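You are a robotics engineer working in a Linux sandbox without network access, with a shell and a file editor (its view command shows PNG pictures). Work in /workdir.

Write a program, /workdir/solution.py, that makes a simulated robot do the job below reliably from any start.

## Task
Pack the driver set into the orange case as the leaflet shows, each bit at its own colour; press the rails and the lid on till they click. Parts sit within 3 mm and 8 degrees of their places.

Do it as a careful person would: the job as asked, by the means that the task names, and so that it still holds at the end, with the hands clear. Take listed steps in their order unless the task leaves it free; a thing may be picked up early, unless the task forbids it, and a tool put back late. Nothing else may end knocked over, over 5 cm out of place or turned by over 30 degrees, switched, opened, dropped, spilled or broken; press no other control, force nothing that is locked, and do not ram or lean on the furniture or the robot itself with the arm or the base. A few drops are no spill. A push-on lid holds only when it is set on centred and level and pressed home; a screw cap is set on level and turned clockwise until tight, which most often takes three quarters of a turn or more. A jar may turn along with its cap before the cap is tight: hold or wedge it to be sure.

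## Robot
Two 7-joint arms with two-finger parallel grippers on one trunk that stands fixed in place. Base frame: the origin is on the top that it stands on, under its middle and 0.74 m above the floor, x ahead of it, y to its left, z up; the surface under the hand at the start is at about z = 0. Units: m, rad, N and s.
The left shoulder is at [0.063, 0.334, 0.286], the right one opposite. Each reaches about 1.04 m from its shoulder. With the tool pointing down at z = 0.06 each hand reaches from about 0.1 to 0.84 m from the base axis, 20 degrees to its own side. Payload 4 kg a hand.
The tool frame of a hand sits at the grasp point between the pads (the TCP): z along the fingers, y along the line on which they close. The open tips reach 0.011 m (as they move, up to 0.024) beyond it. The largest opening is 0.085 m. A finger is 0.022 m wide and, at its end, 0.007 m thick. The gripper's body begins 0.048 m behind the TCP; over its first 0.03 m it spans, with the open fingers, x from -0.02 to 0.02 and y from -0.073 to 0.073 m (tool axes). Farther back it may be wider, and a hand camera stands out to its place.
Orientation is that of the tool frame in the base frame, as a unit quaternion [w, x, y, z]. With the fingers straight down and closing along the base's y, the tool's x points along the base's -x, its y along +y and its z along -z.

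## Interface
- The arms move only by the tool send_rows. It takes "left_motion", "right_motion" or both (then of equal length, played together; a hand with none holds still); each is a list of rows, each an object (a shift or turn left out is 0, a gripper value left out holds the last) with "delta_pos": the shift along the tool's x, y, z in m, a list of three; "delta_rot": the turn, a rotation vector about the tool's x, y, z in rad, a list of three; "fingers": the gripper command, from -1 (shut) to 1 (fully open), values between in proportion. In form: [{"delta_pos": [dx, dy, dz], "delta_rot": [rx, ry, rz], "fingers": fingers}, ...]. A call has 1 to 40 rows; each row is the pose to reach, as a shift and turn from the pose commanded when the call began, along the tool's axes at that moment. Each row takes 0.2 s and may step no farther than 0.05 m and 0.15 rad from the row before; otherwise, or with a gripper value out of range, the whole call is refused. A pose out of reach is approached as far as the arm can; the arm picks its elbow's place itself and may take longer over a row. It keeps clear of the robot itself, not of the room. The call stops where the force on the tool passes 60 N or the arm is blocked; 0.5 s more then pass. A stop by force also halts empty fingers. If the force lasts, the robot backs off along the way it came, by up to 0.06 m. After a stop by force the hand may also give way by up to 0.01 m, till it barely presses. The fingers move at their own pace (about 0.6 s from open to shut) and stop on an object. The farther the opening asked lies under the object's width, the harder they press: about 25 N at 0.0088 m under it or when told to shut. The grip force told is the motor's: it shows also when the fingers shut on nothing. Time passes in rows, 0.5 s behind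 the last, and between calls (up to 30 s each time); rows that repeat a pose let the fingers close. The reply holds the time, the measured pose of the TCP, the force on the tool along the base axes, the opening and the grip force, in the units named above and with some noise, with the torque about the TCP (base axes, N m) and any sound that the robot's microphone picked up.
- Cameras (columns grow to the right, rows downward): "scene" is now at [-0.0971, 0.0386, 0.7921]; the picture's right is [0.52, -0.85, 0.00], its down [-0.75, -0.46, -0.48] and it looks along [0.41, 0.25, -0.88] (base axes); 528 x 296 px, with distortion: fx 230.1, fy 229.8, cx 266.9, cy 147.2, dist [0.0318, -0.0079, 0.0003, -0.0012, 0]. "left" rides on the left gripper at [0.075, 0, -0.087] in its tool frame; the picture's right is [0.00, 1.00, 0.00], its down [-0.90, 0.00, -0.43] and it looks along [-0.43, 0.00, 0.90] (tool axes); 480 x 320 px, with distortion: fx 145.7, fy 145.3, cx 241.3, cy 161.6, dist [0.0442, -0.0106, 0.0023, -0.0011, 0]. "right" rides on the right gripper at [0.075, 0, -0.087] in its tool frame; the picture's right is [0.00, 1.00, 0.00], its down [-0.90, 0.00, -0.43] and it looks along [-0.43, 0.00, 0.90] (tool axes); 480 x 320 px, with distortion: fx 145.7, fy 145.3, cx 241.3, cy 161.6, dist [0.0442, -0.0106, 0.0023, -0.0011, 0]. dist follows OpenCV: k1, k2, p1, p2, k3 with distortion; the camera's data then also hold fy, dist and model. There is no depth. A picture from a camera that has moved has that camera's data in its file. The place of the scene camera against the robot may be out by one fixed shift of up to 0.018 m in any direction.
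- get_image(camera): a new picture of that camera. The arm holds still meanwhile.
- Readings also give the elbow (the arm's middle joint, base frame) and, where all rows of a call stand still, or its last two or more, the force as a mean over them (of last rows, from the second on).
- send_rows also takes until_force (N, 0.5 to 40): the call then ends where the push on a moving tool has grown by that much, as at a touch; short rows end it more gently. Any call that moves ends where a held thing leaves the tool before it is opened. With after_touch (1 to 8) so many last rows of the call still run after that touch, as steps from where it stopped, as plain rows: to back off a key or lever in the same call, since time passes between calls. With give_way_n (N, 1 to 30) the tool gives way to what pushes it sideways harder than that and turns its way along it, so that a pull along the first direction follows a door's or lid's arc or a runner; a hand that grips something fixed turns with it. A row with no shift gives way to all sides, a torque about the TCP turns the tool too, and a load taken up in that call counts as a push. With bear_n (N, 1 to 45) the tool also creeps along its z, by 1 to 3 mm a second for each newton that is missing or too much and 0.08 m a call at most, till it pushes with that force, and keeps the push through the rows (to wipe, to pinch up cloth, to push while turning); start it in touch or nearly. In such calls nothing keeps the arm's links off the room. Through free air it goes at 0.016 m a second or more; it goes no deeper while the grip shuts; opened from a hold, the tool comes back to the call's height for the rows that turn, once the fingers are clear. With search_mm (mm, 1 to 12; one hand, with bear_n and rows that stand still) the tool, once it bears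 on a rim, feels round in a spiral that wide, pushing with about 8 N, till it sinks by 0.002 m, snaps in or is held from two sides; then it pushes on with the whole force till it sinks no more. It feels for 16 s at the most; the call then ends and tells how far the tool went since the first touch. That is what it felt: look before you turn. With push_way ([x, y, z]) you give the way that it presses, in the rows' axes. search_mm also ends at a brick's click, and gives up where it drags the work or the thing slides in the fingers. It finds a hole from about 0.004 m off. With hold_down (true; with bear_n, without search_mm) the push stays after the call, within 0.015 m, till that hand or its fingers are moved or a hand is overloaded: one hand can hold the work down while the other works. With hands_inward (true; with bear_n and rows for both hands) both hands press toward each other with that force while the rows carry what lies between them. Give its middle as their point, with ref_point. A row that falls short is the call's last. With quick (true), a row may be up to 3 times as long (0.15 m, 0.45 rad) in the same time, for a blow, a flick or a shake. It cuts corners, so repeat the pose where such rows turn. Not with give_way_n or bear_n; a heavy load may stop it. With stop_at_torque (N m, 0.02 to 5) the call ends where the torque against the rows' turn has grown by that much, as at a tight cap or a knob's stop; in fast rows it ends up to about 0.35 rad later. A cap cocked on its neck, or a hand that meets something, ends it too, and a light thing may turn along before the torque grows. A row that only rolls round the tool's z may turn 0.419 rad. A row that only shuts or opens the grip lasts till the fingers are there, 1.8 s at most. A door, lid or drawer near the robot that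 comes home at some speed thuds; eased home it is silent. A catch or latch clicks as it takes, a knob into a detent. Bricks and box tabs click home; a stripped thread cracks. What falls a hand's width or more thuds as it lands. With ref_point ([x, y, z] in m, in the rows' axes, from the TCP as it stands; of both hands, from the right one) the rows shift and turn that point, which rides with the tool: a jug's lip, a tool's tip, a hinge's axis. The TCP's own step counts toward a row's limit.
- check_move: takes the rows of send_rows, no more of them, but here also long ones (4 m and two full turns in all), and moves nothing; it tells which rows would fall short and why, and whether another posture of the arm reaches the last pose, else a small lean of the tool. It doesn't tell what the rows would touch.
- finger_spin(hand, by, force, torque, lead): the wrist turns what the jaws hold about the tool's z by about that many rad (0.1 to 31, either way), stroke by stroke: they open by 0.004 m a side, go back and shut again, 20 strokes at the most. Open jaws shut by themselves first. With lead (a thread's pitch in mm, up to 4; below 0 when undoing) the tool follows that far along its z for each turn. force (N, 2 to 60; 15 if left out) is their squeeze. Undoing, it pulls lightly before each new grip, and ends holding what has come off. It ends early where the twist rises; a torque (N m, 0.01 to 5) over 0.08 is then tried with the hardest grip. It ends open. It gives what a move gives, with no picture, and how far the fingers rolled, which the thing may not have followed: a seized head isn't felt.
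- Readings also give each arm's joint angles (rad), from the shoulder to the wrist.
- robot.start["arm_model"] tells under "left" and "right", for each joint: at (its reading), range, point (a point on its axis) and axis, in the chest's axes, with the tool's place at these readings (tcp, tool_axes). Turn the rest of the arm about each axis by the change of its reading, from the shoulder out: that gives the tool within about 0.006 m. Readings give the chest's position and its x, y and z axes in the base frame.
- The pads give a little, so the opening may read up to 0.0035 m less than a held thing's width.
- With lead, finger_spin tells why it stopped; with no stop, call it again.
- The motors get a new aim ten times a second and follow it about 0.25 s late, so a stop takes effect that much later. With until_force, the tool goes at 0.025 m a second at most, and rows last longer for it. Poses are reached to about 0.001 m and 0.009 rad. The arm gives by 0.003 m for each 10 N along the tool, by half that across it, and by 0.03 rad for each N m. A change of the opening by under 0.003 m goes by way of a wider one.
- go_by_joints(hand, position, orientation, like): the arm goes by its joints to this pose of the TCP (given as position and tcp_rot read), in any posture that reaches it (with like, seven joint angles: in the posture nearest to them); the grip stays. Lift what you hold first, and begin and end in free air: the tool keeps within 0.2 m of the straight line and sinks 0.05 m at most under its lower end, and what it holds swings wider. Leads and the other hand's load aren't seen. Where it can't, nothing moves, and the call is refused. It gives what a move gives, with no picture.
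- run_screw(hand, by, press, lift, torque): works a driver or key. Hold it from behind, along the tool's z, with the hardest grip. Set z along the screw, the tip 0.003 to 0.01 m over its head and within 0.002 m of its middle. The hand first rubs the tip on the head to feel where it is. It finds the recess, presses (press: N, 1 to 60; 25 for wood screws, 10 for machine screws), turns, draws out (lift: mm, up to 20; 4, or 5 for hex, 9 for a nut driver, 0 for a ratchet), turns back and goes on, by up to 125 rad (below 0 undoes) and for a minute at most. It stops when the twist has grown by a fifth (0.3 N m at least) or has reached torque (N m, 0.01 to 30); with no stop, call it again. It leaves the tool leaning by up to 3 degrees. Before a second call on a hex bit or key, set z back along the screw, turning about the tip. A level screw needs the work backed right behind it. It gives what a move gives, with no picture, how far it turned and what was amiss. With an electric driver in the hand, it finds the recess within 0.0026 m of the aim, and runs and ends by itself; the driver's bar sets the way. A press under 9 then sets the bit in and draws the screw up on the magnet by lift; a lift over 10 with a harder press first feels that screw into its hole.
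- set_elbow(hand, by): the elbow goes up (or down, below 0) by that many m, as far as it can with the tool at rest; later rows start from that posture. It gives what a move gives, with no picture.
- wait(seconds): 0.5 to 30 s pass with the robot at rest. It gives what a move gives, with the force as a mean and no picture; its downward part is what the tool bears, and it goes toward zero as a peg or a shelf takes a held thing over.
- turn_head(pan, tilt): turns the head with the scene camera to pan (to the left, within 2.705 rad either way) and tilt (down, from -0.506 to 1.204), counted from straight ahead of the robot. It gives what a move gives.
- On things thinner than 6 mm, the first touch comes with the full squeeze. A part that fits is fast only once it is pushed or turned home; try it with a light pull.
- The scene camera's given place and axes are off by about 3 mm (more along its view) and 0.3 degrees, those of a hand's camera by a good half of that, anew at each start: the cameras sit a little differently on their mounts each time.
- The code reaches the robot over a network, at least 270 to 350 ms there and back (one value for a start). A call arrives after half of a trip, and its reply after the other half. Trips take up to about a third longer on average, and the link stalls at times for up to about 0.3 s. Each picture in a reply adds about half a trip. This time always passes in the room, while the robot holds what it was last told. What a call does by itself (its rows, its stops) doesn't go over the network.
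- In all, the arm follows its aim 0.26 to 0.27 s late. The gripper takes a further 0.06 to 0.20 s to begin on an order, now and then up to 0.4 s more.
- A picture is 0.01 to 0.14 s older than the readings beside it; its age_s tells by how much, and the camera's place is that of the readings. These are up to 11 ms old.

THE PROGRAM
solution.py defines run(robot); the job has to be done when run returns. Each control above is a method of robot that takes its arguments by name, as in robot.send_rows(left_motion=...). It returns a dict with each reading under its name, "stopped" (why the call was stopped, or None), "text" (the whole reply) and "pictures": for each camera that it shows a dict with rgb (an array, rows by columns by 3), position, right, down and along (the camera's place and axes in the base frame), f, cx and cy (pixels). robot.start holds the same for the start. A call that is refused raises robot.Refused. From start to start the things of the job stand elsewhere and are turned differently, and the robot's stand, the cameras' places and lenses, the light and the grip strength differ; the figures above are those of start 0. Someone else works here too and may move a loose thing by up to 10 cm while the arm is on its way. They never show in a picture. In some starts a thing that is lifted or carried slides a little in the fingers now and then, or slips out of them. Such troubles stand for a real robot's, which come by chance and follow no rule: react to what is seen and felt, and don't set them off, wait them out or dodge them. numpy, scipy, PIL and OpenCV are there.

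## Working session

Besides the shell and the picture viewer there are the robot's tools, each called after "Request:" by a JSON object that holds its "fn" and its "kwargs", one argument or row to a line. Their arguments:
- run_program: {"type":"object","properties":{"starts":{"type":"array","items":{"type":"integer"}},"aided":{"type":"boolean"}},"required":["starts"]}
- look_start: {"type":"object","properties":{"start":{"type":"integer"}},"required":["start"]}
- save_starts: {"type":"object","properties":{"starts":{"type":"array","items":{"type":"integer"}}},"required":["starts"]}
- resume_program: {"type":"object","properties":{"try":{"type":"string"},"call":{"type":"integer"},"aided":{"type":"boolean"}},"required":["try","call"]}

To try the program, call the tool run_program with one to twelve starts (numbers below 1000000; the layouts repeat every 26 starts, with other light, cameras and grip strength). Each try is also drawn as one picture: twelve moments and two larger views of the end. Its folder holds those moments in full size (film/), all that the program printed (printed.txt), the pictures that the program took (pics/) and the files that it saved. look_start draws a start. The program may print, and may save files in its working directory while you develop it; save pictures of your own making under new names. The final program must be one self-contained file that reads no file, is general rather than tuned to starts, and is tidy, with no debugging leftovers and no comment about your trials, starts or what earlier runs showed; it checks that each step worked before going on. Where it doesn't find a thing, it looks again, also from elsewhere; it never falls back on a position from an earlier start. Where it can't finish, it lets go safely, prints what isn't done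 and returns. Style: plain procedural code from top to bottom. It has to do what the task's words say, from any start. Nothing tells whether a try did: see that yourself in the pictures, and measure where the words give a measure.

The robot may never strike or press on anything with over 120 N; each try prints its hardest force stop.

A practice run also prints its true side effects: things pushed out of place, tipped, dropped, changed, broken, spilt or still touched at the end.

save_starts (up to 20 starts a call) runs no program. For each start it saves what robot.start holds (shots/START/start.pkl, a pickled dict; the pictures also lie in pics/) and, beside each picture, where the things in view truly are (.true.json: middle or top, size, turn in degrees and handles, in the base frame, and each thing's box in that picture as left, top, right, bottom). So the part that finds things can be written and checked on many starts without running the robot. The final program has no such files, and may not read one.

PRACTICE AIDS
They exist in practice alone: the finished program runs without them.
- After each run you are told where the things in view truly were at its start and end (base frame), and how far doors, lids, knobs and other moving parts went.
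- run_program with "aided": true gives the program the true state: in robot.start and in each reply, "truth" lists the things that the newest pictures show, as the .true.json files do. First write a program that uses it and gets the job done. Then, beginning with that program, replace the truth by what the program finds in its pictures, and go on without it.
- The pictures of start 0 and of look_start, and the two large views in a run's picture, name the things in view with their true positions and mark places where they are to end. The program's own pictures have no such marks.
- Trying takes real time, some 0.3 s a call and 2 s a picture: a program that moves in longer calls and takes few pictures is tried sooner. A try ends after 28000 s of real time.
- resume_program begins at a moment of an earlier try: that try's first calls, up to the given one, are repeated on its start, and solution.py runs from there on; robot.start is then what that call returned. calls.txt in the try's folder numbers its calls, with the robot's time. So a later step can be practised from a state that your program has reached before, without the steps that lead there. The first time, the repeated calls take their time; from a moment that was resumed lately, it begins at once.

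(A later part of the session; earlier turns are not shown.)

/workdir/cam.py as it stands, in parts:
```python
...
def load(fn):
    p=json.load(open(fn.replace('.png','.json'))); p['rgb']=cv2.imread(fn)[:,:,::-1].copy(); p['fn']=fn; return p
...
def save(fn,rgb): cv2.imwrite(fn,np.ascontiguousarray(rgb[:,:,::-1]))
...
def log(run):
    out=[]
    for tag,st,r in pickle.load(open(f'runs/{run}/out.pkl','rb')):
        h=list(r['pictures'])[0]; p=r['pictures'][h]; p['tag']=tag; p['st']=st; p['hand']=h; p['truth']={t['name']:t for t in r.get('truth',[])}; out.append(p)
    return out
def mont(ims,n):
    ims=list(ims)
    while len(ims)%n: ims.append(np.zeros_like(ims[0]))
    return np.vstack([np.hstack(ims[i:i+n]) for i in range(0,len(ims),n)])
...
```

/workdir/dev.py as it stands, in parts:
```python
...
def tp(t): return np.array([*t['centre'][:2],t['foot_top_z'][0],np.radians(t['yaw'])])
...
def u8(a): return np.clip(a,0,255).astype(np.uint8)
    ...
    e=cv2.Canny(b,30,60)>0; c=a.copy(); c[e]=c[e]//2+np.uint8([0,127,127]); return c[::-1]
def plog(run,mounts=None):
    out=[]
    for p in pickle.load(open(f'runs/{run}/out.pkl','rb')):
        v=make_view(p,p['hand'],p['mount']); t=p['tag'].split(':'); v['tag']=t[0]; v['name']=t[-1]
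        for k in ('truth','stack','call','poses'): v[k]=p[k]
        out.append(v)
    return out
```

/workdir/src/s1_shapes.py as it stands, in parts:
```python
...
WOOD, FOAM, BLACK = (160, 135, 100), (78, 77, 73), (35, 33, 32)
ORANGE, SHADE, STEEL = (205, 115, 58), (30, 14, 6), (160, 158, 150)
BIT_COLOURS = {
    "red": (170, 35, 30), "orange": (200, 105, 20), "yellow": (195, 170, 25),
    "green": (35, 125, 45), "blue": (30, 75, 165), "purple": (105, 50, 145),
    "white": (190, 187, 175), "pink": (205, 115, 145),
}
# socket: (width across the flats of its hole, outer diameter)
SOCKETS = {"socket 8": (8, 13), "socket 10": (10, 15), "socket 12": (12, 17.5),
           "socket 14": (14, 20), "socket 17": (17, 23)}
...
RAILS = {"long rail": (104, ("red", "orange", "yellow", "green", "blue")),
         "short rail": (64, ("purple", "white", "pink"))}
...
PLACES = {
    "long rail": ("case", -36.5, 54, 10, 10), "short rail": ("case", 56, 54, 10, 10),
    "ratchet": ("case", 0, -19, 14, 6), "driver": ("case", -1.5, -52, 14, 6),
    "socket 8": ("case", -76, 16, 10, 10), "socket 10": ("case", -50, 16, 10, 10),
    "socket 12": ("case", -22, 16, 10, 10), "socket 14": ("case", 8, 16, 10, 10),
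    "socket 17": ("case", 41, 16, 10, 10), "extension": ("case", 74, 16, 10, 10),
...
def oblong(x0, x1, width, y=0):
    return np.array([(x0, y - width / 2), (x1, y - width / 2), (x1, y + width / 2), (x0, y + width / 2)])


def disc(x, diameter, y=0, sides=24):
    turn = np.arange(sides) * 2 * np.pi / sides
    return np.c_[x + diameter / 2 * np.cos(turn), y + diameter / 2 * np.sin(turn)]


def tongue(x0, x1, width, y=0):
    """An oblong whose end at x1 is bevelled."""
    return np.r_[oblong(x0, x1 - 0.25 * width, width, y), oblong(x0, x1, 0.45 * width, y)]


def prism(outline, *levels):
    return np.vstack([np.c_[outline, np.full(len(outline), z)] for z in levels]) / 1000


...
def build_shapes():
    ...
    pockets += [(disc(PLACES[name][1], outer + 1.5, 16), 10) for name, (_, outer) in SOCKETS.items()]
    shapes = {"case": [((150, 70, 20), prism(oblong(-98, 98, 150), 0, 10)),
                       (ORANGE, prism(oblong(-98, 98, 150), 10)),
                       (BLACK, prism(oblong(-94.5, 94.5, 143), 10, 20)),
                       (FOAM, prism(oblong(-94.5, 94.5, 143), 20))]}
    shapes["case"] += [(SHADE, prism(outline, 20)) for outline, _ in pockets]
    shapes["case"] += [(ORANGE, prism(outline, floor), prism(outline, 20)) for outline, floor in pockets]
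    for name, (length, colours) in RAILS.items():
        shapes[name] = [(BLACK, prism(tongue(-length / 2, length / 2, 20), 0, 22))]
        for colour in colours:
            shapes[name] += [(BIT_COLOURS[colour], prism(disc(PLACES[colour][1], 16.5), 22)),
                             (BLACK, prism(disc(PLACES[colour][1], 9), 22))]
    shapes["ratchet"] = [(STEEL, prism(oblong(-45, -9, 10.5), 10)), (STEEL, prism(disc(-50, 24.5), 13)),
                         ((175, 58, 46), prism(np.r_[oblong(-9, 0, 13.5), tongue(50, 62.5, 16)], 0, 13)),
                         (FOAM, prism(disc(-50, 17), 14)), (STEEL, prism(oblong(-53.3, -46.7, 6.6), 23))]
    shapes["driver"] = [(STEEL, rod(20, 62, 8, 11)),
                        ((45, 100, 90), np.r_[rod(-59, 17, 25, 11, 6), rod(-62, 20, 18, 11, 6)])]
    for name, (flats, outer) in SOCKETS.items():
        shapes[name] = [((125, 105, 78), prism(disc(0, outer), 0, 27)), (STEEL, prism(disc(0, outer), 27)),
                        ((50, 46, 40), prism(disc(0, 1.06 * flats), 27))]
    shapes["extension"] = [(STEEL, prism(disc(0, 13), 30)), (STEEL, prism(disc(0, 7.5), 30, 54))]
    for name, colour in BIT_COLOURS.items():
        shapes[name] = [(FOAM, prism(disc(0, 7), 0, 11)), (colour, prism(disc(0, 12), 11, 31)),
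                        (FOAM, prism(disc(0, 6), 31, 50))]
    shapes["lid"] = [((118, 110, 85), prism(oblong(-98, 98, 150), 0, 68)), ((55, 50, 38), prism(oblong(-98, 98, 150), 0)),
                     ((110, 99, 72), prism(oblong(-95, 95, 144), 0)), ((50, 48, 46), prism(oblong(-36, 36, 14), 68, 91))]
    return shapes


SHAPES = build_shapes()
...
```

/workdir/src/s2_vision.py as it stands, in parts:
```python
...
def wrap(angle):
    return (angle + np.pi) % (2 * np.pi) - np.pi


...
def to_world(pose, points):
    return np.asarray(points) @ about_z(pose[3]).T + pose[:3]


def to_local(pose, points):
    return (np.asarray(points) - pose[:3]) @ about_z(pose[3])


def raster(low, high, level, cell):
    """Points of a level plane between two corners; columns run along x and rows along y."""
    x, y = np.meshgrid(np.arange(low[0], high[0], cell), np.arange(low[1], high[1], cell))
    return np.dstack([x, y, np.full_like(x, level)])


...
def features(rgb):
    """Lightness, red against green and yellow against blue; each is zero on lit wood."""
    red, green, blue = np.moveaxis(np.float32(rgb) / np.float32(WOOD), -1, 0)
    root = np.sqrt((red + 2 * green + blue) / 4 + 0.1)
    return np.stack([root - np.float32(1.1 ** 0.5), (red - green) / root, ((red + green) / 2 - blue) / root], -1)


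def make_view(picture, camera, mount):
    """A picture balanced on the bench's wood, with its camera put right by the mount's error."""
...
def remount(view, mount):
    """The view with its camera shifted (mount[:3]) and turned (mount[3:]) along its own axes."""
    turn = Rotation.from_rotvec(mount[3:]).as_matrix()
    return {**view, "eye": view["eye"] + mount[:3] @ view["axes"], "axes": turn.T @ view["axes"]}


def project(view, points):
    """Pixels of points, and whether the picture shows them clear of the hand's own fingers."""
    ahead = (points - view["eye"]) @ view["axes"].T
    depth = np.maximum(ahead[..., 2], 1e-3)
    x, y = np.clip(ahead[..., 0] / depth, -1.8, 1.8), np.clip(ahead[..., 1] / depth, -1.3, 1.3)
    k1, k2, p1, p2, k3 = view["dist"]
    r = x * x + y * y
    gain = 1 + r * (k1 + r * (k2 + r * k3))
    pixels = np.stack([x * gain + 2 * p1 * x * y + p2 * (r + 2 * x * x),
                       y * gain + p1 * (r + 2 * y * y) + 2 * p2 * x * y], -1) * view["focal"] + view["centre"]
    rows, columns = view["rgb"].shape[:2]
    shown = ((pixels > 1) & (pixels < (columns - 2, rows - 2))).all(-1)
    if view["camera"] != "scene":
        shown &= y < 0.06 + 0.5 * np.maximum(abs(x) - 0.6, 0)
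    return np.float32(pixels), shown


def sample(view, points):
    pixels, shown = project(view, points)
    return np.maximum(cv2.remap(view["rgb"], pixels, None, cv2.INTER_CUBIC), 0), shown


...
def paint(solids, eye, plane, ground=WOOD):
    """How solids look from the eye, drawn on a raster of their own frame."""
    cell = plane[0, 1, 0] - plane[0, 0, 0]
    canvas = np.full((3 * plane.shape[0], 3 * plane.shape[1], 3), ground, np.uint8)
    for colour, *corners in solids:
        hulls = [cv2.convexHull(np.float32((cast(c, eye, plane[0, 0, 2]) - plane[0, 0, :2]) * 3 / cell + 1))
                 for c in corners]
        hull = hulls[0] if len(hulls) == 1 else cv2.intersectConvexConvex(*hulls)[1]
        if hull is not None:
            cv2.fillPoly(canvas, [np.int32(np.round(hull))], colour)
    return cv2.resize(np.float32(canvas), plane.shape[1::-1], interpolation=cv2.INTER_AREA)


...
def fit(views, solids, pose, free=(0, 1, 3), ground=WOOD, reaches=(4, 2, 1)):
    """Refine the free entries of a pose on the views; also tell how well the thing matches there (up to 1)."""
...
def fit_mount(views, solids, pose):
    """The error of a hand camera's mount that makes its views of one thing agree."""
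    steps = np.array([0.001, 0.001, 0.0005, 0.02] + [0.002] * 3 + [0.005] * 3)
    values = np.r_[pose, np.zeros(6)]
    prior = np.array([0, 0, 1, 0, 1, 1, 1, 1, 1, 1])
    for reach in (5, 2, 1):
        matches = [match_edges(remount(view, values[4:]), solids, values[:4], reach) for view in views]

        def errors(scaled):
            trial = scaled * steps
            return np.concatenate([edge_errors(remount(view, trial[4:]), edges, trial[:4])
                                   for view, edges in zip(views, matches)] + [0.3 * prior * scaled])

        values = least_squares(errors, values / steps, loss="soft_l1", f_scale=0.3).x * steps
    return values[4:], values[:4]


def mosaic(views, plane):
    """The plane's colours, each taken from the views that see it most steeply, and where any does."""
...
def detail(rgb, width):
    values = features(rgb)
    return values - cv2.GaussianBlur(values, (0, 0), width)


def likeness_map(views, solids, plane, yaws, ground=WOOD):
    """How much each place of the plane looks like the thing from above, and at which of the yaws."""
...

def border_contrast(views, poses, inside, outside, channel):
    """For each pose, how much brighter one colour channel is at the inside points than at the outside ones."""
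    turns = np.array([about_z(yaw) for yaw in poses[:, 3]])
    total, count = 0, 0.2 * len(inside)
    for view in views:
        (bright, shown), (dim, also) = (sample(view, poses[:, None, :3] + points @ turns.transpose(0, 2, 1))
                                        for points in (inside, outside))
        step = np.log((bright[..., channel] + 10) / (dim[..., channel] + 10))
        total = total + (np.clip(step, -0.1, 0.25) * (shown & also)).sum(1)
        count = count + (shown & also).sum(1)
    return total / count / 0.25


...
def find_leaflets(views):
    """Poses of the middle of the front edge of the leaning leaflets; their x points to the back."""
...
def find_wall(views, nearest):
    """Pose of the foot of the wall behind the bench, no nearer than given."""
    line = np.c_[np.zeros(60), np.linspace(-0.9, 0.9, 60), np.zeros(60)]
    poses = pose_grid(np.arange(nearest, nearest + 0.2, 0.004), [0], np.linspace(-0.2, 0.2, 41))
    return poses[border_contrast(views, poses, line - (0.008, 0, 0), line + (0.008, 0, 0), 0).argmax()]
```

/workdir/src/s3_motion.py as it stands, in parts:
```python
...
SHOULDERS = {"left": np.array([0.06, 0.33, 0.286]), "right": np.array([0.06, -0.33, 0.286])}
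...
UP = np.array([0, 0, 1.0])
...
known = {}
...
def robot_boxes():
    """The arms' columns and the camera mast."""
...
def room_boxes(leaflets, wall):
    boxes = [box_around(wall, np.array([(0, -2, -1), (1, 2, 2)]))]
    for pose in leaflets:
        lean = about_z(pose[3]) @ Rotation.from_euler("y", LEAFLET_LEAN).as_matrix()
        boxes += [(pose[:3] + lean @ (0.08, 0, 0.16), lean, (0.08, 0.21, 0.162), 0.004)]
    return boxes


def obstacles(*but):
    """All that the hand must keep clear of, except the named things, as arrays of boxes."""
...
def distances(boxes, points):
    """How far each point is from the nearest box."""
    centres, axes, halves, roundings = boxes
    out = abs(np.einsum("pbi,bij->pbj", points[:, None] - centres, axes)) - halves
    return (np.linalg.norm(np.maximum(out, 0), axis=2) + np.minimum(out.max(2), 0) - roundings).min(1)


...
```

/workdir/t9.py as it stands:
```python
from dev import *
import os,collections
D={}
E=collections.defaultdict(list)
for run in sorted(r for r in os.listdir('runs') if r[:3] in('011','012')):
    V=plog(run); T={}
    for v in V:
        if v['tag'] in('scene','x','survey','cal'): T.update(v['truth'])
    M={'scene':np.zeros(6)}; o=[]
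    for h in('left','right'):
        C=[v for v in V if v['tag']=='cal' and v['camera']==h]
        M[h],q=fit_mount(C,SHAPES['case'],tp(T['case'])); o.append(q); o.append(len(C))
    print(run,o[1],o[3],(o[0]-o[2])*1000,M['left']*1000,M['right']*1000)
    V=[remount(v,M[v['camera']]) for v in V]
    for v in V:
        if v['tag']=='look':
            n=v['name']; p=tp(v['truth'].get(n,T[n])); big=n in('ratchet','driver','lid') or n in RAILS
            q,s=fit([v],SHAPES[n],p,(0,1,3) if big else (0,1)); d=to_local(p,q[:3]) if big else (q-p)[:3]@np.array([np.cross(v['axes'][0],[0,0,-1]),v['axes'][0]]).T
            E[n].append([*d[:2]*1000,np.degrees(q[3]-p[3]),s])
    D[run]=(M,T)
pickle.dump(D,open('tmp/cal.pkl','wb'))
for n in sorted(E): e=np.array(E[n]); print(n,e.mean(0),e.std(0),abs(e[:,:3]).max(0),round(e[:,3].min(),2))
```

```bash
cd /workdir && cat > t10.py <<'E'
from dev import *
D=pickle.load(open('tmp/cal.pkl','rb'))
for s in (0,1,2):
  S=pickle.load(open(f'shots/{s}/start.pkl','rb'))
  for h in('left','right'):
    p=S['pictures'][h]; R=Rotation.from_quat(np.roll(S[h+'_tcp_rot'],-1)).as_matrix(); print(h,(np.array(p['position'])-S[h+'_position'])@R*1000,np.array(p['along'])@R*1000,np.array(p['right'])@R*1000)
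a=np.arctan2(.075,.157)
for run in list(D)[:10]:
    M,T=D[run]; V=[v for v in plog(run) if v['tag']=='cal']; s=run
    pos={int(m[1]):np.array(eval(m[2])) for m in re.finditer(r'# (\d+) \S+ [lr] \S+ (\[.*?\])',open(f'runs/{run}/printed.txt').read())}
    for h in('left','right'):
        C=[v for v in V if v['camera']==h]
        A=np.vstack([np.c_[np.eye(3)[:,:2],v['axes'].T] for v in C]); b=np.concatenate([v['eye']-pos[v['call']-1] for v in C]); x=np.linalg.lstsq(A,b,rcond=None)[0]
        q=fit_mount(C,SHAPES['case'],tp(T['case']))[1]
        s+=f' {h} {x*1000} {np.std(A@x-b)*1000:.2f} err {(q-tp(T["case"]))[:2]*1000}'
    print(s)
E
python3 t10.py
```

```text
left [ 75.8   0.  -87.2] [-431.3    0.2  902.2] [   0.1 1000.    -0.1]
right [ 75.     1.03 -87.8 ] [-431.1    -1.57  902.2 ] [  -1.6 1000.     0.9]
left [ 74.7   0.  -87.5] [-429.    -0.3  903.3] [   0.7 1000.     0.8]
right [ 74.6  -1.1 -87.8] [-428.7   -0.2  903.5] [   0.8 1000.     0.6]
left [ 75.6   -0.22 -87.5 ] [-429.4    -0.21  903.2 ] [   1.4 1000.     0.9]
right [ 76.42   1.18 -88.15] [-428.49   -0.71  903.56] [   1.1 1000.     1.4]
011_start10 left [   0.43   -0.42   -0.03  -30.05 -111.4 ] 0.17 err [ 0.25 -0.58] right [  -1.2    -1.12    0.1   -30.02 -111.6 ] 0.39 err [-1.46 -1.02]
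011_start9 left [  -0.35   -0.15    0.03  -30.03 -111.33] 0.11 err [-0.25 -0.38] right [  -0.1     1.67   -0.02  -29.72 -111.73] 0.23 err [0.05 1.24]
012_start26 left [  -0.18   -0.26   -0.15  -30.05 -111.32] 0.16 err [-0.13 -0.51] right [  -0.77    0.66   -0.15  -29.94 -111.78] 0.20 err [-0.86  0.51]
012_start27 left [  -0.14    0.64   -0.06  -30.13 -111.38] 0.17 err [-0.34  0.55] right [   1.54   -0.08   -0.04  -29.83 -111.8 ] 0.13 err [ 1.25 -0.03]
012_start28 left [  -0.75    0.18    0.11  -30.16 -111.17] 0.12 err [-0.99  0.33] right [   0.8     0.98    0.01  -29.88 -111.62] 0.17 err [0.37 1.14]
012_start29 left [  -0.57    0.      0.1   -30.19 -111.4 ] 0.10 err [-0.93 -0.27] right [   0.22    1.65    0.24  -29.84 -111.76] 0.12 err [-0.27  1.52]
012_start30 left [   0.45    0.06    0.09  -30.28 -111.3 ] 0.12 err [ 0.43 -0.46] right [   0.77   -1.6    -0.02  -29.88 -111.8 ] 0.06 err [ 0.79 -2.15]
012_start33 left [   0.97   -0.01    0.05  -30.18 -111.46] 0.10 err [0.45 0.22] right [   0.13   -1.66    0.02  -29.91 -111.73] 0.21 err [-0.21 -1.49]
012_start34 left [   0.32   -0.24   -0.09  -30.08 -111.5 ] 0.09 err [ 0.26 -0.32] right [  -0.93   -1.12   -0.03  -29.9  -111.73] 0.15 err [-1.07 -1.12]
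012_start38 left [   0.47    0.38   -0.08  -30.14 -111.23] 0.23 err [0.53 0.88] right [   0.92   -0.98   -0.12  -29.85 -111.66] 0.26 err [ 0.91 -0.47]
```

```bash
cd /workdir && python3 - <<'E'
s=open('dev.py').read()
a=s.index('def plog')
s=s[:a]+'''def plog(run):
    out=[]; L=pickle.load(open(f'runs/{run}/out.pkl','rb'))
    if run<'013':
        pos={int(m[1]):np.array(eval(m[2])) for m in re.finditer(r'# (\\d+) \\S+ [lr] \\S+ (\\[.*?\\])',open(f'runs/{run}/printed.txt').read())}
        for h in('left','right'):
            b=np.median([pos[p['call']-1]-0.0302*p['down']-0.1108*p['along']-p['position'] for p in L if p['hand']==h and p['tag'] in('cal','survey')],0)
            for p in L:
                if p['hand']==h: p['position']=p['position']+b
    for p in L:
        v=make_view(p,p['hand'],p['mount']); t=p['tag'].split(':'); v['tag']=t[0]; v['name']=t[-1]
        for k in ('truth','stack','call','poses','eye','axes'):
            if k in p: v[k]=p[k]
        out.append(v)
    return out
'''
open('dev.py','w').write(s)
s=open('t9.py').read()
s=s.replace("C=[v for v in V if v['tag']=='cal' and v['camera']==h]","C=[v for v in V if v['tag'] in('cal','survey') and v['camera']==h and np.linalg.norm(v['eye'][:2]-T['case']['centre'][:2])<0.22]")
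s=s.replace(",M['left']*1000,M['right']*1000","")
open('t9.py','w').write(s)
E
python3 t9.py
```

```text
011_start10 4 8 [-0.04  0.15  0.07 -0.  ]
011_start9 5 6 [-0.15  0.06  1.94 -2.35]
012_start26 5 7 [-0.28 -0.08 -0.59  0.29]
012_start27 4 8 [ 0.09 -0.06 -0.01 18.22]
012_start28 4 7 [ 0.03  0.16  0.04 -1.28]
012_start29 4 7 [ 0.13 -0.17 -0.2   3.52]
012_start30 4 8 [-0.17 -0.03 -0.26 -1.97]
012_start33 5 7 [-0.14  0.11  0.56 -1.18]
012_start34 4 7 [-0.08 -0.02  0.13 -0.23]
012_start38 4 6 [-0.01  0.   -0.07 -0.7 ]
012_start40 5 7 [ 0.13 -0.22 -0.04 -1.6 ]
012_start42 5 7 [-0.27  0.05 -0.03  0.13]
012_start45 4 8 [-0.1   0.19 -0.45 -1.31]
012_start50 5 7 [-0.16  0.06  0.2   0.15]
driver [ 0.72  0.09 -0.19  0.6 ] [0.45 0.5  0.52 0.04] [1.61 0.92 1.11] 0.5
extension [0.21 0.18 0.   0.75] [0.49 0.25 0.   0.05] [0.92 0.62 0.  ] 0.68
green [-0.05  0.06  0.    0.52] [0.43 0.24 0.   0.03] [0.99 0.44 0.  ] 0.46
lid [0.15 0.07 0.04 0.53] [0.41 0.67 0.48 0.04] [0.86 1.27 1.48] 0.45
long rail [ 0.18 -0.03 -0.01  0.48] [0.4  0.37 0.31 0.05] [0.75 0.65 0.77] 0.39
pink [-0.24 -0.08  0.    0.48] [0.35 0.41 0.   0.04] [0.62 0.66 0.  ] 0.42
ratchet [-0.62 -0.12 -0.15  0.78] [0.3  0.55 0.36 0.02] [1.1  1.45 0.83] 0.74
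red [ 0.38 -0.1   0.    0.57] [0.31 0.31 0.   0.05] [0.81 0.65 0.  ] 0.49
short rail [-0.02  0.02  0.09  0.64] [0.32 0.37 0.39 0.05] [0.74 0.68 0.68] 0.55
socket 10 [ 0.23 -0.03  0.    0.74] [0.2  0.37 0.   0.05] [0.56 0.68 0.  ] 0.64
socket 12 [ 0.32 -0.06  0.    0.74] [0.24 0.35 0.   0.04] [1.02 0.82 0.  ] 0.66
socket 14 [ 0.02 -0.13  0.    0.73] [0.31 0.36 0.   0.05] [0.56 0.66 0.  ] 0.67
socket 17 [-0.12  0.03  0.    0.72] [0.37 0.33 0.   0.05] [0.72 0.62 0.  ] 0.66
socket 8 [0.24 0.02 0.   0.73] [0.45 0.35 0.   0.05] [0.95 0.68 0.  ] 0.64
white [-0.14  0.04  0.    0.68] [0.34 0.31 0.   0.06] [0.7  0.65 0.  ] 0.57
yellow [ 0.21 -0.27  0.    0.44] [0.56 0.61 0.   0.05] [1.42 1.44 0.  ] 0.32
```

```bash
cd /workdir && python3 - <<'E'
s=open('src/s2_vision.py').read()
s=s.replace("prior = np.array([0, 0, 1, 0, 1, 1, 1, 1, 1, 1])","prior = np.array([0, 0, 10, 0, 1, 1, 1, 1, 1, 1])").replace("[0.3 * prior * scaled]","[prior * scaled]").replace("[0.005] * 3)","[0.003] * 3)")
open('src/s2_vision.py','w').write(s)
E
python3 t9.py | cut -c1-90 | head -14; cat > t11.py <<'E'
from dev import *
D=pickle.load(open('tmp/cal.pkl','rb')); R=[]; acc=[]
C=SHAPES['case']; n=12
for run,(M,T) in D.items():
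    V=[remount(v,M[v['camera']]) for v in plog(run) if v['tag']=='cal'][:4]
    for v in V[::2]:
        q,_=fit([v],C,tp(T['case']))
        R.append([to_local(q,fit([v],[C[4+i] for i in g]+[C[4+n+i] for i in g],q,(0,1),FOAM,(1,1))[0][:3])[:2]*1000 for g in ([0],[1],[2],[3],[3,4],[5,6],[7],[8],[9],[10],[11])]+[to_local(q,fit([v],C[:4],q,(0,1))[0][:3])[:2]*1000])
print(np.median(R,0).T)
E
python3 t11.py
```

```text
011_start10 4 8 [-0.04  0.14  0.    0.42]
011_start9 5 6 [-0.14  0.23  0.27 -1.93]
012_start26 5 7 [-0.27 -0.07 -0.    0.26]
012_start27 4 8 [ 0.1  -0.04  0.   -0.99]
012_start28 4 7 [ 0.03  0.13 -0.    0.57]
012_start29 4 7 [ 0.13 -0.14 -0.    1.3 ]
012_start30 4 8 [-0.18 -0.02 -0.   -0.67]
012_start33 5 7 [-0.14  0.08  0.   -1.11]
012_start34 4 7 [-0.08  0.01  0.   -3.23]
012_start38 4 6 [-0.   -0.03 -0.   -1.38]
012_start40 5 7 [ 0.12 -0.22 -0.   -2.71]
012_start42 5 7 [-0.26  0.09 -0.   -0.29]
012_start45 4 8 [-0.1   0.13 -0.   -4.13]
012_start50 5 7 [-0.17  0.09  0.    0.48]
[[ 0.15 -0.14  0.   -0.19 -0.29  0.14  0.    0.14  0.16  0.05 -0.08  0.  ]
 [-0.06 -0.07  0.   -0.04 -0.05 -0.08  0.    0.06  0.13  0.04  0.17  0.12]]
```

```bash
cd /workdir && cat > src/s4_find.py <<'E'


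# ---------------------------------------------------------------- finding things


def shape_of(name):
    return SHAPES[name]


def is_round(name):
    return name in SOCKETS or name in BIT_COLOURS or name == "extension"


def steepest(views, point, count):
    """The views that show a point most nearly from above."""
    showing = [view for view in views if project(view, point)[1]]
    return sorted(showing, key=lambda view: np.hypot(*(view["eye"] - point)[:2]) / view["eye"][2])[:count]


def open_plane(low, high, level, *but):
    """A raster over the bench, and which of its cells no known thing stands on."""
    plane = raster(low, high, level, 0.002)
    coarse = plane[::3, ::3] * (1, 1, 0) + 0.01 * UP
    boxes = obstacles(*but)
    room = np.array([distances(boxes, row) for row in coarse])
    return plane, np.kron(room, np.ones((3, 3)))[:plane.shape[0], :plane.shape[1]] > 0.002


def guesses(name, views, low, high, count):
    """The open places where the views show something most like the thing, as (score, pose), best first."""
    solids = shape_of(name)
    marks, ground = (solids[-1:], solids[0][0]) if name == "lid" else (solids, WOOD)
    plane, free = open_plane(low, high, np.vstack([solid[1] for solid in marks])[:, 2].mean(), name)
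    yaws = [0] if is_round(name) else np.arange(0, np.pi if name == "lid" else 2 * np.pi, np.pi / 24)
    scores, turns = likeness_map(views, marks, plane, yaws, ground)
    scores = scores * free
    found = []
    while len(found) < count and scores.max() > 0.15:
        cell = np.unravel_index(scores.argmax(), scores.shape)
        pose, score = fit(steepest(views, plane[cell], 3), solids, [*plane[cell][:2], 0, turns[cell]], reaches=(3, 1, 1))
        found.append((score, pose, scores[cell]))
        scores[np.linalg.norm(plane - plane[cell], axis=-1) < 0.022] = 0
    return sorted(found, key=lambda guess: -guess[0])
E
cat >> dev.py <<'E'
def setup(run):
    M,T=pickle.load(open('tmp/cal.pkl','rb'))[run]; V=[remount(v,M[v['camera']]) for v in plog(run)]
    sc=[v for v in V if v['tag']=='scene']; L=find_leaflets(sc); w=find_wall(sc,max(l[0] for l in L)+0.17)
    known.clear(); known.update(poses={},fixed=robot_boxes()+room_boxes(L,w),clutter=[],lying=set(),held=None)
    return V,[v for v in V if v['tag']=='survey'],T,L,w
RUNS=list(pickle.load(open('tmp/cal.pkl','rb')))
def pmap(f,xs):
    import multiprocessing; cv2.setNumThreads(1)
    with multiprocessing.Pool(2) as p: return p.map(f,xs,1)
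E
cat > t12.py <<'E'
from dev import *
def one(run):
    V,S,T,L,w=setup(run); out=run[4:]
    for n in('case','lid','long rail','short rail','ratchet','driver'):
        G=guesses(n,S,(0,-0.6),(0.75,0.75),4); p=tp(T[n])
        ok=[np.linalg.norm(g[1][:2]-p[:2])<0.006 and (n=='lid' or abs(wrap(g[1][3]-p[3]))<0.1) for g in G]
        out+=' | %s %.2f/%.2f'%(n[:5],max([g[0] for g,o in zip(G,ok) if o]+[0]),max([g[0] for g,o in zip(G,ok) if not o]+[0]))
        if n in('ratchet','driver'):
            v=[v for v in V if v['name']==n]; f=np.r_[to_world(p,[0.0535 if n=='ratchet' else -0.042,0,0]),p[3]+np.pi]
            out+=' (%.2f/%.2f)'%(fit(v,SHAPES[n],p)[1],fit(v,SHAPES[n],f)[1])
        known['poses'][n]=p
    return out
print('\n'.join(pmap(one,RUNS)))
E
time OMP_NUM_THREADS=1 python3 t12.py
```

```text
start10 | case 0.75/0.38 | lid 0.48/0.04 | long  0.45/0.16 | short 0.62/0.19 | ratch 0.73/0.33 (0.74/0.57) | drive 0.58/0.50 (0.65/0.53)
start9 | case 0.76/0.43 | lid 0.00/0.09 | long  0.41/0.15 | short 0.69/0.19 | ratch 0.62/0.38 (0.76/0.33) | drive 0.63/0.47 (0.58/0.57)
start26 | case 0.72/0.41 | lid 0.00/0.10 | long  0.33/0.15 | short 0.62/0.21 | ratch 0.68/0.38 (0.77/0.30) | drive 0.60/0.46 (0.57/0.53)
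start27 | case 0.69/0.37 | lid 0.00/0.06 | long  0.44/0.17 | short 0.66/0.21 | ratch 0.69/0.37 (0.80/0.53) | drive 0.62/0.53 (0.50/0.57)
start28 | case 0.74/0.44 | lid 0.00/0.12 | long  0.51/0.18 | short 0.70/0.18 | ratch 0.68/0.35 (0.78/0.54) | drive 0.72/0.56 (0.64/0.57)
start29 | case 0.73/0.41 | lid 0.00/0.03 | long  0.41/0.15 | short 0.61/0.21 | ratch 0.76/0.35 (0.76/0.53) | drive 0.72/0.56 (0.54/0.45)
start30 | case 0.75/0.42 | lid 0.00/0.08 | long  0.56/0.26 | short 0.65/0.21 | ratch 0.78/0.31 (0.77/0.33) | drive 0.67/0.47 (0.60/0.60)
start33 | case 0.74/0.40 | lid 0.00/0.05 | long  0.47/0.12 | short 0.67/0.21 | ratch 0.74/0.37 (0.80/0.38) | drive 0.63/0.51 (0.65/0.50)
start34 | case 0.74/0.42 | lid 0.00/0.05 | long  0.37/0.16 | short 0.68/0.24 | ratch 0.69/0.37 (0.79/0.30) | drive 0.61/0.55 (0.61/0.50)
start38 | case 0.67/0.39 | lid 0.00/0.03 | long  0.24/0.16 | short 0.64/0.19 | ratch 0.70/0.37 (0.80/0.43) | drive 0.62/0.51 (0.62/0.51)
start40 | case 0.69/0.35 | lid 0.52/0.06 | long  0.45/0.16 | short 0.62/0.19 | ratch 0.73/0.30 (0.80/0.42) | drive 0.62/0.49 (0.66/0.50)
start42 | case 0.73/0.41 | lid 0.00/0.09 | long  0.45/0.14 | short 0.61/0.22 | ratch 0.72/0.29 (0.76/0.34) | drive 0.68/0.55 (0.64/0.65)
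start45 | case 0.70/0.42 | lid 0.47/0.04 | long  0.38/0.16 | short 0.57/0.22 | ratch 0.70/0.38 (0.78/0.33) | drive 0.71/0.57 (0.59/0.48)
start50 | case 0.74/0.43 | lid 0.00/0.06 | long  0.39/0.18 | short 0.63/0.21 | ratch 0.77/0.34 (0.79/0.54) | drive 0.68/0.51 (0.63/0.54)/workdir/src/s2_vision.py:97: RuntimeWarning: invalid value encountered in cast
  cv2.fillPoly(canvas, [np.int32(np.round(hull))], colour)
/workdir/src/s2_vision.py:97: RuntimeWarning: invalid value encountered in cast
  cv2.fillPoly(canvas, [np.int32(np.round(hull))], colour)

real	2m2.005s
user	3m54.088s
sys	0m5.782s
```

```bash
cd /workdir && python3 - <<'E'
s=open('src/s2_vision.py').read()
s=s.replace("if hull is not None:","if hull is not None and np.isfinite(hull).all():")
open('src/s2_vision.py','w').write(s)
E
cat > t13.py <<'E'
from dev import *
import collections
C=collections.defaultdict(list); ims=[]
for run in RUNS:
    V,S,T,L,w=setup(run); p=tp(T['driver']); o=[]
    for v in [v for v in V if v['name']=='driver']+steepest(S,p[:3],3):
        a=[]
        for x in (0.026,-0.1):
            c,sh=sample(v,to_world(p,raster((x,-0.008),(x+0.032,0.0081),0.011,0.001)))
            a.append(np.linalg.norm(np.median(np.diff(features(c),axis=0),1),axis=-1).sum() if sh.all() else np.nan)
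        o.append('%.2f/%.2f'%tuple(a))
    print(run,*o)
    for n,(l,cols) in RAILS.items():
        p=tp(T[n])
        for v in [v for v in V if v['name']==n]+steepest(S,p[:3],2):
            for c in cols: C['ring '+c].append(sample(v,to_world(p,prism(disc(PLACES[c][1],12.5),22))[None])[0].mean((0,1)))
            C['top'].append(sample(v,to_world(p,prism(oblong(-10,10,14),22))[None])[0].mean((0,1)))
    for c in BIT_COLOURS:
        p=tp(T[c])
        for v in steepest([v for v in V if v['tag']=='look'],p[:3],2): C['bit '+c].append(np.median(sample(v,to_world(p,prism(disc(0,9),31))[None])[0],(0,1)))
    p=(tp(T['blue'])+tp(T['pink']))/2
    v=[v for v in V if v['name']=='pink'][0]; C['beech'].append(sample(v,to_world(p,prism(oblong(-10,10,28),10))[None])[0].mean((0,1)))
    ims.append(u8(mosaic(S,to_world(p,raster((-0.12,-0.03),(0.12,0.03),0.025,0.0005)))[0]))
for k,v in C.items(): print(k,np.median(v,0).round(),np.std(v,0).round())
save('tmp/a.png',mont(ims,3))
E
python3 t13.py
```

```text
011_start10 1.72/nan nan/0.03 0.56/0.04 0.04/nan
011_start9 1.62/nan 1.35/0.12 nan/0.08 1.17/0.09
012_start26 2.08/nan 1.85/0.03 nan/0.05 1.52/nan
012_start27 1.96/nan 1.48/nan 1.33/0.08 1.21/0.11
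012_start28 1.41/nan 1.38/0.05 0.91/0.06 1.42/0.03
012_start29 1.46/nan 1.04/nan nan/0.09 nan/0.14
012_start30 1.42/nan 1.20/0.07 1.63/0.07 nan/0.07
012_start33 1.01/0.03 nan/0.02 0.55/nan 0.92/nan
012_start34 1.60/0.12 1.00/0.11 1.46/nan 1.49/0.12
012_start38 1.50/0.04 1.27/nan 1.62/0.04 0.71/0.04
012_start40 0.83/0.08 1.56/0.07 0.83/0.08 0.87/0.10
012_start42 1.12/nan nan/0.03 0.63/nan 0.04/nan
012_start45 1.07/0.05 1.07/0.03 1.00/nan nan/nan
012_start50 1.21/0.03 1.36/0.03 1.07/nan 1.09/0.03
ring red [177.  99.  88.] [53. 32. 29.]
ring orange [201. 132.  93.] [39. 27. 22.]
ring yellow [209. 184. 104.] [22. 18. 16.]
ring green [105. 142.  98.] [24. 28. 22.]
ring blue [ 93. 113. 148.] [29. 31. 38.]
top [87. 81. 69.] [22. 23. 22.]
ring purple [111.  85. 120.] [40. 36. 40.]
ring white [200. 202. 189.] [37. 35. 31.]
ring pink [195. 139. 144.] [30. 26. 25.]
bit red [151.  84.  63.] [21. 18. 19.]
bit orange [180. 113.  68.] [23. 16. 17.]
bit yellow [191. 162.  78.] [25. 23. 20.]
bit green [ 88. 113.  68.] [12. 13. 12.]
bit blue [ 88.  93. 119.] [16. 16. 19.]
bit purple [118.  89. 116.] [24. 25. 26.]
bit white [206. 192. 170.] [22. 21. 20.]
bit pink [190. 125. 126.] [17. 16. 15.]
beech [169. 137. 100.] [12. 11. 10.]
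```

View /workdir/tmp/a.png

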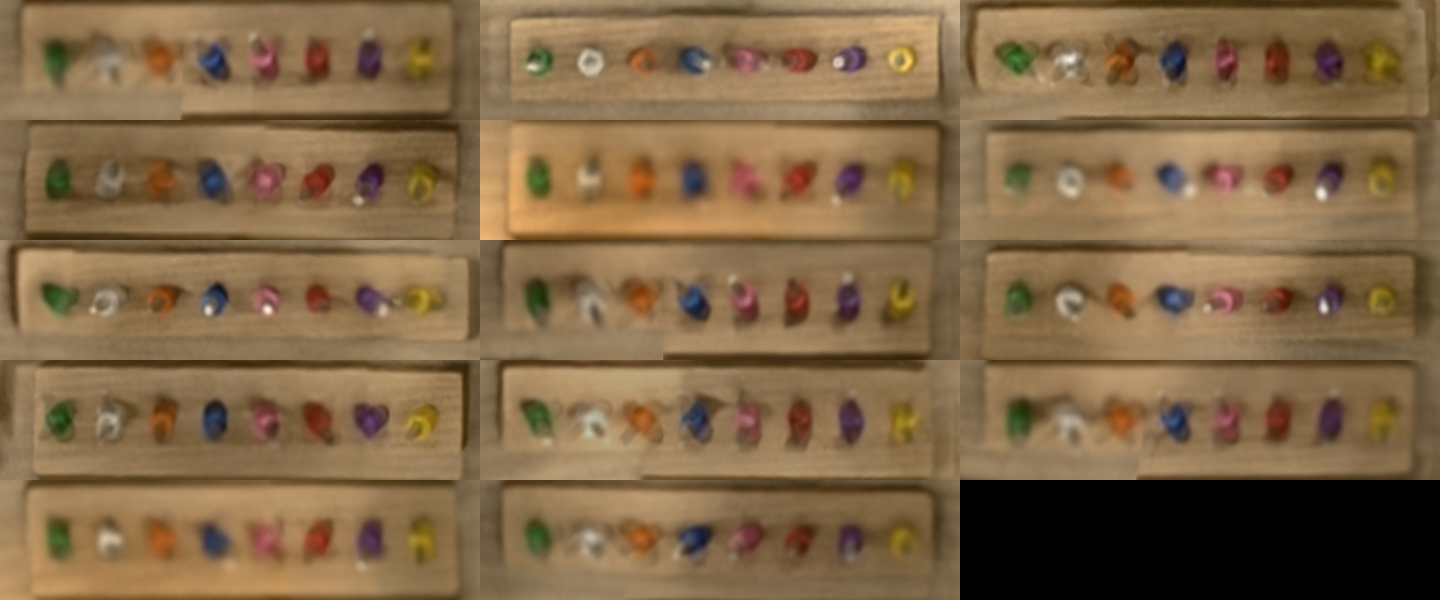

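```bash
cd /workdir && python3 - <<'E'
s=open('src/s1_shapes.py').read()
a=s.index('BIT_COLOURS = {'); b=s.index('# socket: (width')
s=s[:a]+'''BIT_COLOURS = {
    "red": (160, 58, 45), "orange": (190, 105, 45), "yellow": (190, 160, 45),
    "green": (62, 115, 55), "blue": (55, 80, 135), "purple": (105, 65, 125),
    "white": (200, 195, 180), "pink": (195, 115, 130),
}
'''+s[b:]
s=s.replace('''        shapes[name] = [(BLACK, prism(tongue(-length / 2, length / 2, 20), 0, 22))]''','''        body = tongue(-length / 2, length / 2, 20)
        shapes[name] = [(BLACK, prism(body, 0, 22)), ((58, 55, 50), prism(body, 22))]''')
s=s.replace("(BLACK, prism(disc(PLACES[colour][1], 9), 22))","(BLACK, prism(disc(PLACES[colour][1], 8.5), 22))")
s=s.replace('''(FOAM, prism(disc(0, 7), 0, 11)), (colour, prism(disc(0, 12), 11, 31)),
                        (FOAM, prism(disc(0, 6), 31, 50))]''','''(MIRRORED, prism(disc(0, 7), 0, 11)), (colour, prism(disc(0, 12), 11, 31)),
                        (MIRRORED, prism(disc(0, 6), 31, 50))]''').replace("((125, 105, 78), prism","(MIRRORED, prism")
s=s.replace("BIT_COLOURS = {","MIRRORED = (130, 110, 82)  # steel that mirrors the bench\nBIT_COLOURS = {").replace('"driver": ("case", -1.5,','"driver": ("case", -1,')
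open('src/s1_shapes.py','w').write(s)
s=open('src/s2_vision.py').read()
s=s.replace('''abs(x) - 0.6, 0)
''','''abs(x) - 0.6, 0)
        sight = (points - view["eye"])[..., :2]
        for shoulder in SHOULDERS.values():
            column = (shoulder - view["eye"])[:2]
            nearest = np.clip(sight @ column / ((sight ** 2).sum(-1) + 1e-9), 0, 1)
            shown &= ((sight * nearest[..., None] - column) ** 2).sum(-1) > 0.05 ** 2
''').replace("clear of the hand's own fingers","clear of the fingers and the arms' columns")
open('src/s2_vision.py','w').write(s)
s=open('src/s4_find.py').read()
s=s.replace("(solids[-1:], solids[0][0])","(solids[1:3], solids[0][0])").replace('np.arange(0, np.pi if name == "lid" else 2 * np.pi, np.pi / 24)','np.linspace(0, np.pi if name == "lid" else 2 * np.pi, 48, endpoint=False)')
open('src/s4_find.py','w').write(s)
E
cat > t12.py <<'E'
from dev import *
def one(run):
    V,S,T,L,w=setup(run); out=run[9:]
    for n in('case','long rail','short rail','ratchet','driver'): known['poses'][n]=tp(T[n])
    for n in ['lid']+list(BIT_COLOURS)+list(SOCKETS)+['extension']:
        if n=='socket 8': known['poses'].update({c:tp(T[c]) for c in BIT_COLOURS})
        if n=='extension': known['poses'].update({c:tp(T[c]) for c in SOCKETS})
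        G=guesses(n,S,(0,-0.6),(0.75,0.75),4); p=tp(T[n])
        ok=[np.linalg.norm(g[1][:2]-p[:2])<0.006 for g in G]
        bad=[g for g,o in zip(G,ok) if not o]
        who=[k for k,t in T.items() if bad and np.linalg.norm(bad[0][1][:2]-t['centre'][:2])<0.01]
        out+='|%s %d/%d%s'%(n[-2:] if n in SOCKETS else n[:3],100*max([g[0] for g,o in zip(G,ok) if o]+[0]),100*bad[0][0] if bad else 0,(who[0][:2] if who else '?'))
        if n=='lid': known['poses'][n]=p
    return out
print('\n'.join(pmap(one,RUNS)))
E
time OMP_NUM_THREADS=1 python3 t12.py
```

```text
10|lid 52/23?|red 46/43or|ora 45/46re|yel 38/37or|gre 30/10?|blu 0/26bl|pur 13/22bl|whi 0/38?|pin 25/17pu| 8 68/66so|10 74/61so|12 74/63so|14 73/57so|17 71/12?|ext 29/28?
9|lid 50/19?|red 45/42or|ora 45/44re|yel 35/37or|gre 37/6?|blu 28/24wh|pur 26/28bl|whi 22/23so|pin 25/20pu| 8 73/51so|10 66/60so|12 74/51so|14 71/50so|17 73/10?|ext 0/37?
26|lid 46/26?|red 43/44pi|ora 44/44re|yel 36/37or|gre 32/7?|blu 28/20ex|pur 18/19bl|whi 0/20so|pin 25/20pu| 8 70/49so|10 65/57so|12 65/42so|14 70/46so|17 66/21so|ext 36/26?
27|lid 48/24?|red 44/40or|ora 44/44re|yel 37/37or|gre 40/6?|blu 29/15pu|pur 18/29bl|whi 0/25so|pin 22/20pu| 8 77/56so|10 75/55so|12 66/48so|14 71/56so|17 69/30so|ext 35/12?
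28|lid 57/26?|red 37/41or|ora 43/36re|yel 34/36or|gre 0/32gr|blu 28/11so|pur 19/29bl|whi 0/33so|pin 30/19pu| 8 63/67so|10 74/57so|12 62/63so|14 66/49so|17 65/38?|ext 42/30?
29|lid 47/19?|red 33/36pi|ora 37/33re|yel 36/32or|gre 36/12?|blu 24/19pu|pur 23/29bl|whi 19/27so|pin 28/20pu| 8 70/53so|10 63/66so|12 72/64so|14 74/51so|17 71/39so|ext 0/31?
30|lid 55/19?|red 42/38or|ora 41/40re|yel 39/34or|gre 33/11?|blu 31/18pu|pur 25/31bl|whi 0/29ex|pin 28/17pu| 8 74/62so|10 79/62so|12 72/58so|14 72/70so|17 66/33so|ext 46/30?
33|lid 49/26?|red 47/45pi|ora 43/47re|yel 36/36or|gre 27/3?|blu 19/11so|pur 22/21bl|whi 0/37so|pin 25/22pu| 8 75/66so|10 75/53so|12 68/63so|14 72/54so|17 71/42so|ext 52/30?
34|lid 48/25?|red 38/37or|ora 40/39re|yel 38/34or|gre 33/13?|blu 24/18wh|pur 24/23bl|whi 16/24ex|pin 25/21pu| 8 70/59so|10 75/55so|12 67/55so|14 75/45so|17 71/34so|ext 37/48?
38|lid 48/25?|red 43/46or|ora 50/43re|yel 40/41or|gre 35/16bl|blu 25/12so|pur 23/26bl|whi 0/17so|pin 28/20pu| 8 66/42so|10 68/53so|12 74/56so|14 61/48so|17 68/39so|ext 29/15?
40|lid 54/29?|red 51/39pi|ora 41/50re|yel 40/36re|gre 23/12?|blu 23/19so|pur 22/22bl|whi 0/33so|pin 28/20pu| 8 73/62so|10 65/54so|12 67/62so|14 71/47so|17 65/28so|ext 0/9?
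42|lid 51/24?|red 46/40pi|ora 42/46re|yel 40/36or|gre 29/8?|blu 20/16so|pur 24/21bl|whi 0/29ex|pin 23/21pu| 8 68/59so|10 69/57so|12 66/60so|14 73/53so|17 67/34so|ext 54/27wh
45|lid 47/25?|red 36/34or|ora 37/37re|yel 38/32or|gre 38/17bl|blu 24/19so|pur 0/24bl|whi 0/34so|pin 25/17bl| 8 72/66so|10 74/59so|12 68/63so|14 67/52so|17 64/32so|ext 56/48?
50|lid 44/19?|red 35/42or|ora 46/35re|yel 36/38or|gre 24/9?|blu 20/18pu|pur 20/24bl|whi 0/37so|pin 20/19pu| 8 0/61so|10 71/66so|12 75/60so|14 78/51so|17 65/30so|ext 0/34?
real	2m30.072s
user	4m49.591s
sys	0m3.619s
```

```bash
cd /workdir && python3 - <<'E'
s=open('src/s2_vision.py').read()
a=s.index('def border_contrast')
s=s[:a]+'''def oddity_map(views, plane, levels):
    """How surely something small stands at each place: nearly all views show fine detail at these levels."""
    total, weights = 0, 0.05
    for view in views:
        odd = np.linalg.norm(cv2.GaussianBlur(detail(view["rgb"], 4), (0, 0), 0.8) * (0.6, 1, 1), axis=-1)
        odd = np.float32(cv2.GaussianBlur(odd, (0, 0), 0.8))
        values, shown = zip(*[sample({**view, "rgb": odd}, plane + level * UP) for level in levels])
        weight = np.all(shown, 0) * (view["eye"][2] / np.linalg.norm(view["eye"] - plane, axis=-1)) ** 5
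        total, weights = total + weight * np.log(np.clip(np.mean(values, 0), 0.004, 0.08) / 0.008), weights + weight
    return total / weights


'''+s[a:]
open('src/s2_vision.py','w').write(s)
E
cat > t14.py <<'E'
from dev import *
SHAPES['block']=[(WOOD,prism(oblong(-108,108,44),0,18))]
def one(run):
    V,S,T,L,w=setup(run); out=run[9:]
    for n in('case','long rail','short rail','ratchet','driver','lid'): known['poses'][n]=tp(T[n])
    known['poses']['block']=(tp(T['blue'])+tp(T['pink']))/2*(1,1,0,1)
    plane,free=open_plane((0,-0.6),(0.75,0.75),0); free=cv2.erode(np.uint8(free),np.ones((9,9)))
    m=oddity_map(S,plane,(0.008,0.028,0.05)); im=u8(m*100*(0.3+0.7*free)); m=m*free
    for k in range(14):
        c=np.unravel_index(m.argmax(),m.shape); who=[k for k,t in T.items() if np.linalg.norm(plane[c][:2]-t['centre'][:2])<0.009]
        out+=' %s:%d'%(who[0][-2:].strip() if who else 't' if plane[c][1]<min(l[1] for l in L)+0.24 else '?',m[c]*10); m[np.linalg.norm(plane-plane[c],axis=-1)<0.025]=0
    return out,im
R=pmap(one,RUNS); print('\n'.join(r[0] for r in R)); cv2.imwrite('tmp/a.png',mont([r[1] for r in R[:5]],5))
E
time OMP_NUM_THREADS=1 python3 t14.py
```

```text
10 t:22 t:22 ad:22 t:22 t:22 10:22 ?:22 17:22 ?:22 12:22 t:22 ?:22 ?:22 t:22
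9 t:22 t:22 t:22 ?:22 t:22 t:22 8:22 t:22 t:22 t:22 t:22 14:22 t:22 on:22
26 14:22 t:22 t:22 t:22 ad:22 t:22 t:22 t:22 ?:22 10:22 ?:22 le:22 ?:22 t:22
27 10:22 t:22 t:22 t:22 ?:22 t:22 8:22 t:22 t:21 t:21 t:21 t:21 t:21 t:21
28 14:22 on:22 t:22 t:22 ad:22 t:22 ?:22 t:22 t:22 10:22 t:21 t:21 ?:21 t:21
29 17:22 12:22 t:22 ad:22 t:22 t:22 t:22 t:22 14:22 10:22 8:22 t:21 t:21 t:21
30 10:22 8:22 ?:22 ?:22 ?:21 ?:21 ?:21 ?:21 ?:21 ?:21 ?:21 ?:21 14:21 12:21
33 t:22 t:22 t:22 ad:22 8:22 t:22 t:22 on:22 ?:22 ?:22 t:22 ?:22 t:22 14:22
34 ?:22 10:22 ?:22 ?:22 ?:22 t:22 t:22 t:22 t:22 t:22 t:22 14:22 t:22 8:21
38 12:22 t:22 ?:22 t:22 t:22 10:22 t:22 t:22 8:22 ?:22 ?:22 t:22 t:22 14:21
40 ?:22 t:22 t:22 ad:22 t:22 t:22 8:22 ?:22 t:22 t:22 t:22 t:22 ?:22 ?:21
42 ?:22 t:22 t:22 ad:22 t:22 t:22 t:22 on:22 ?:22 14:22 ?:22 t:22 t:22 ?:22
45 8:22 t:22 t:22 ?:22 ?:22 t:22 t:22 14:22 on:21 ?:21 t:21 t:21 ?:21 ?:21
50 ?:22 t:22 ?:22 ad:22 t:22 t:22 t:22 10:22 t:22 t:22 ?:22 ?:22 t:22 ?:22
real	0m27.751s
user	0m51.347s
sys	0m2.777s
```

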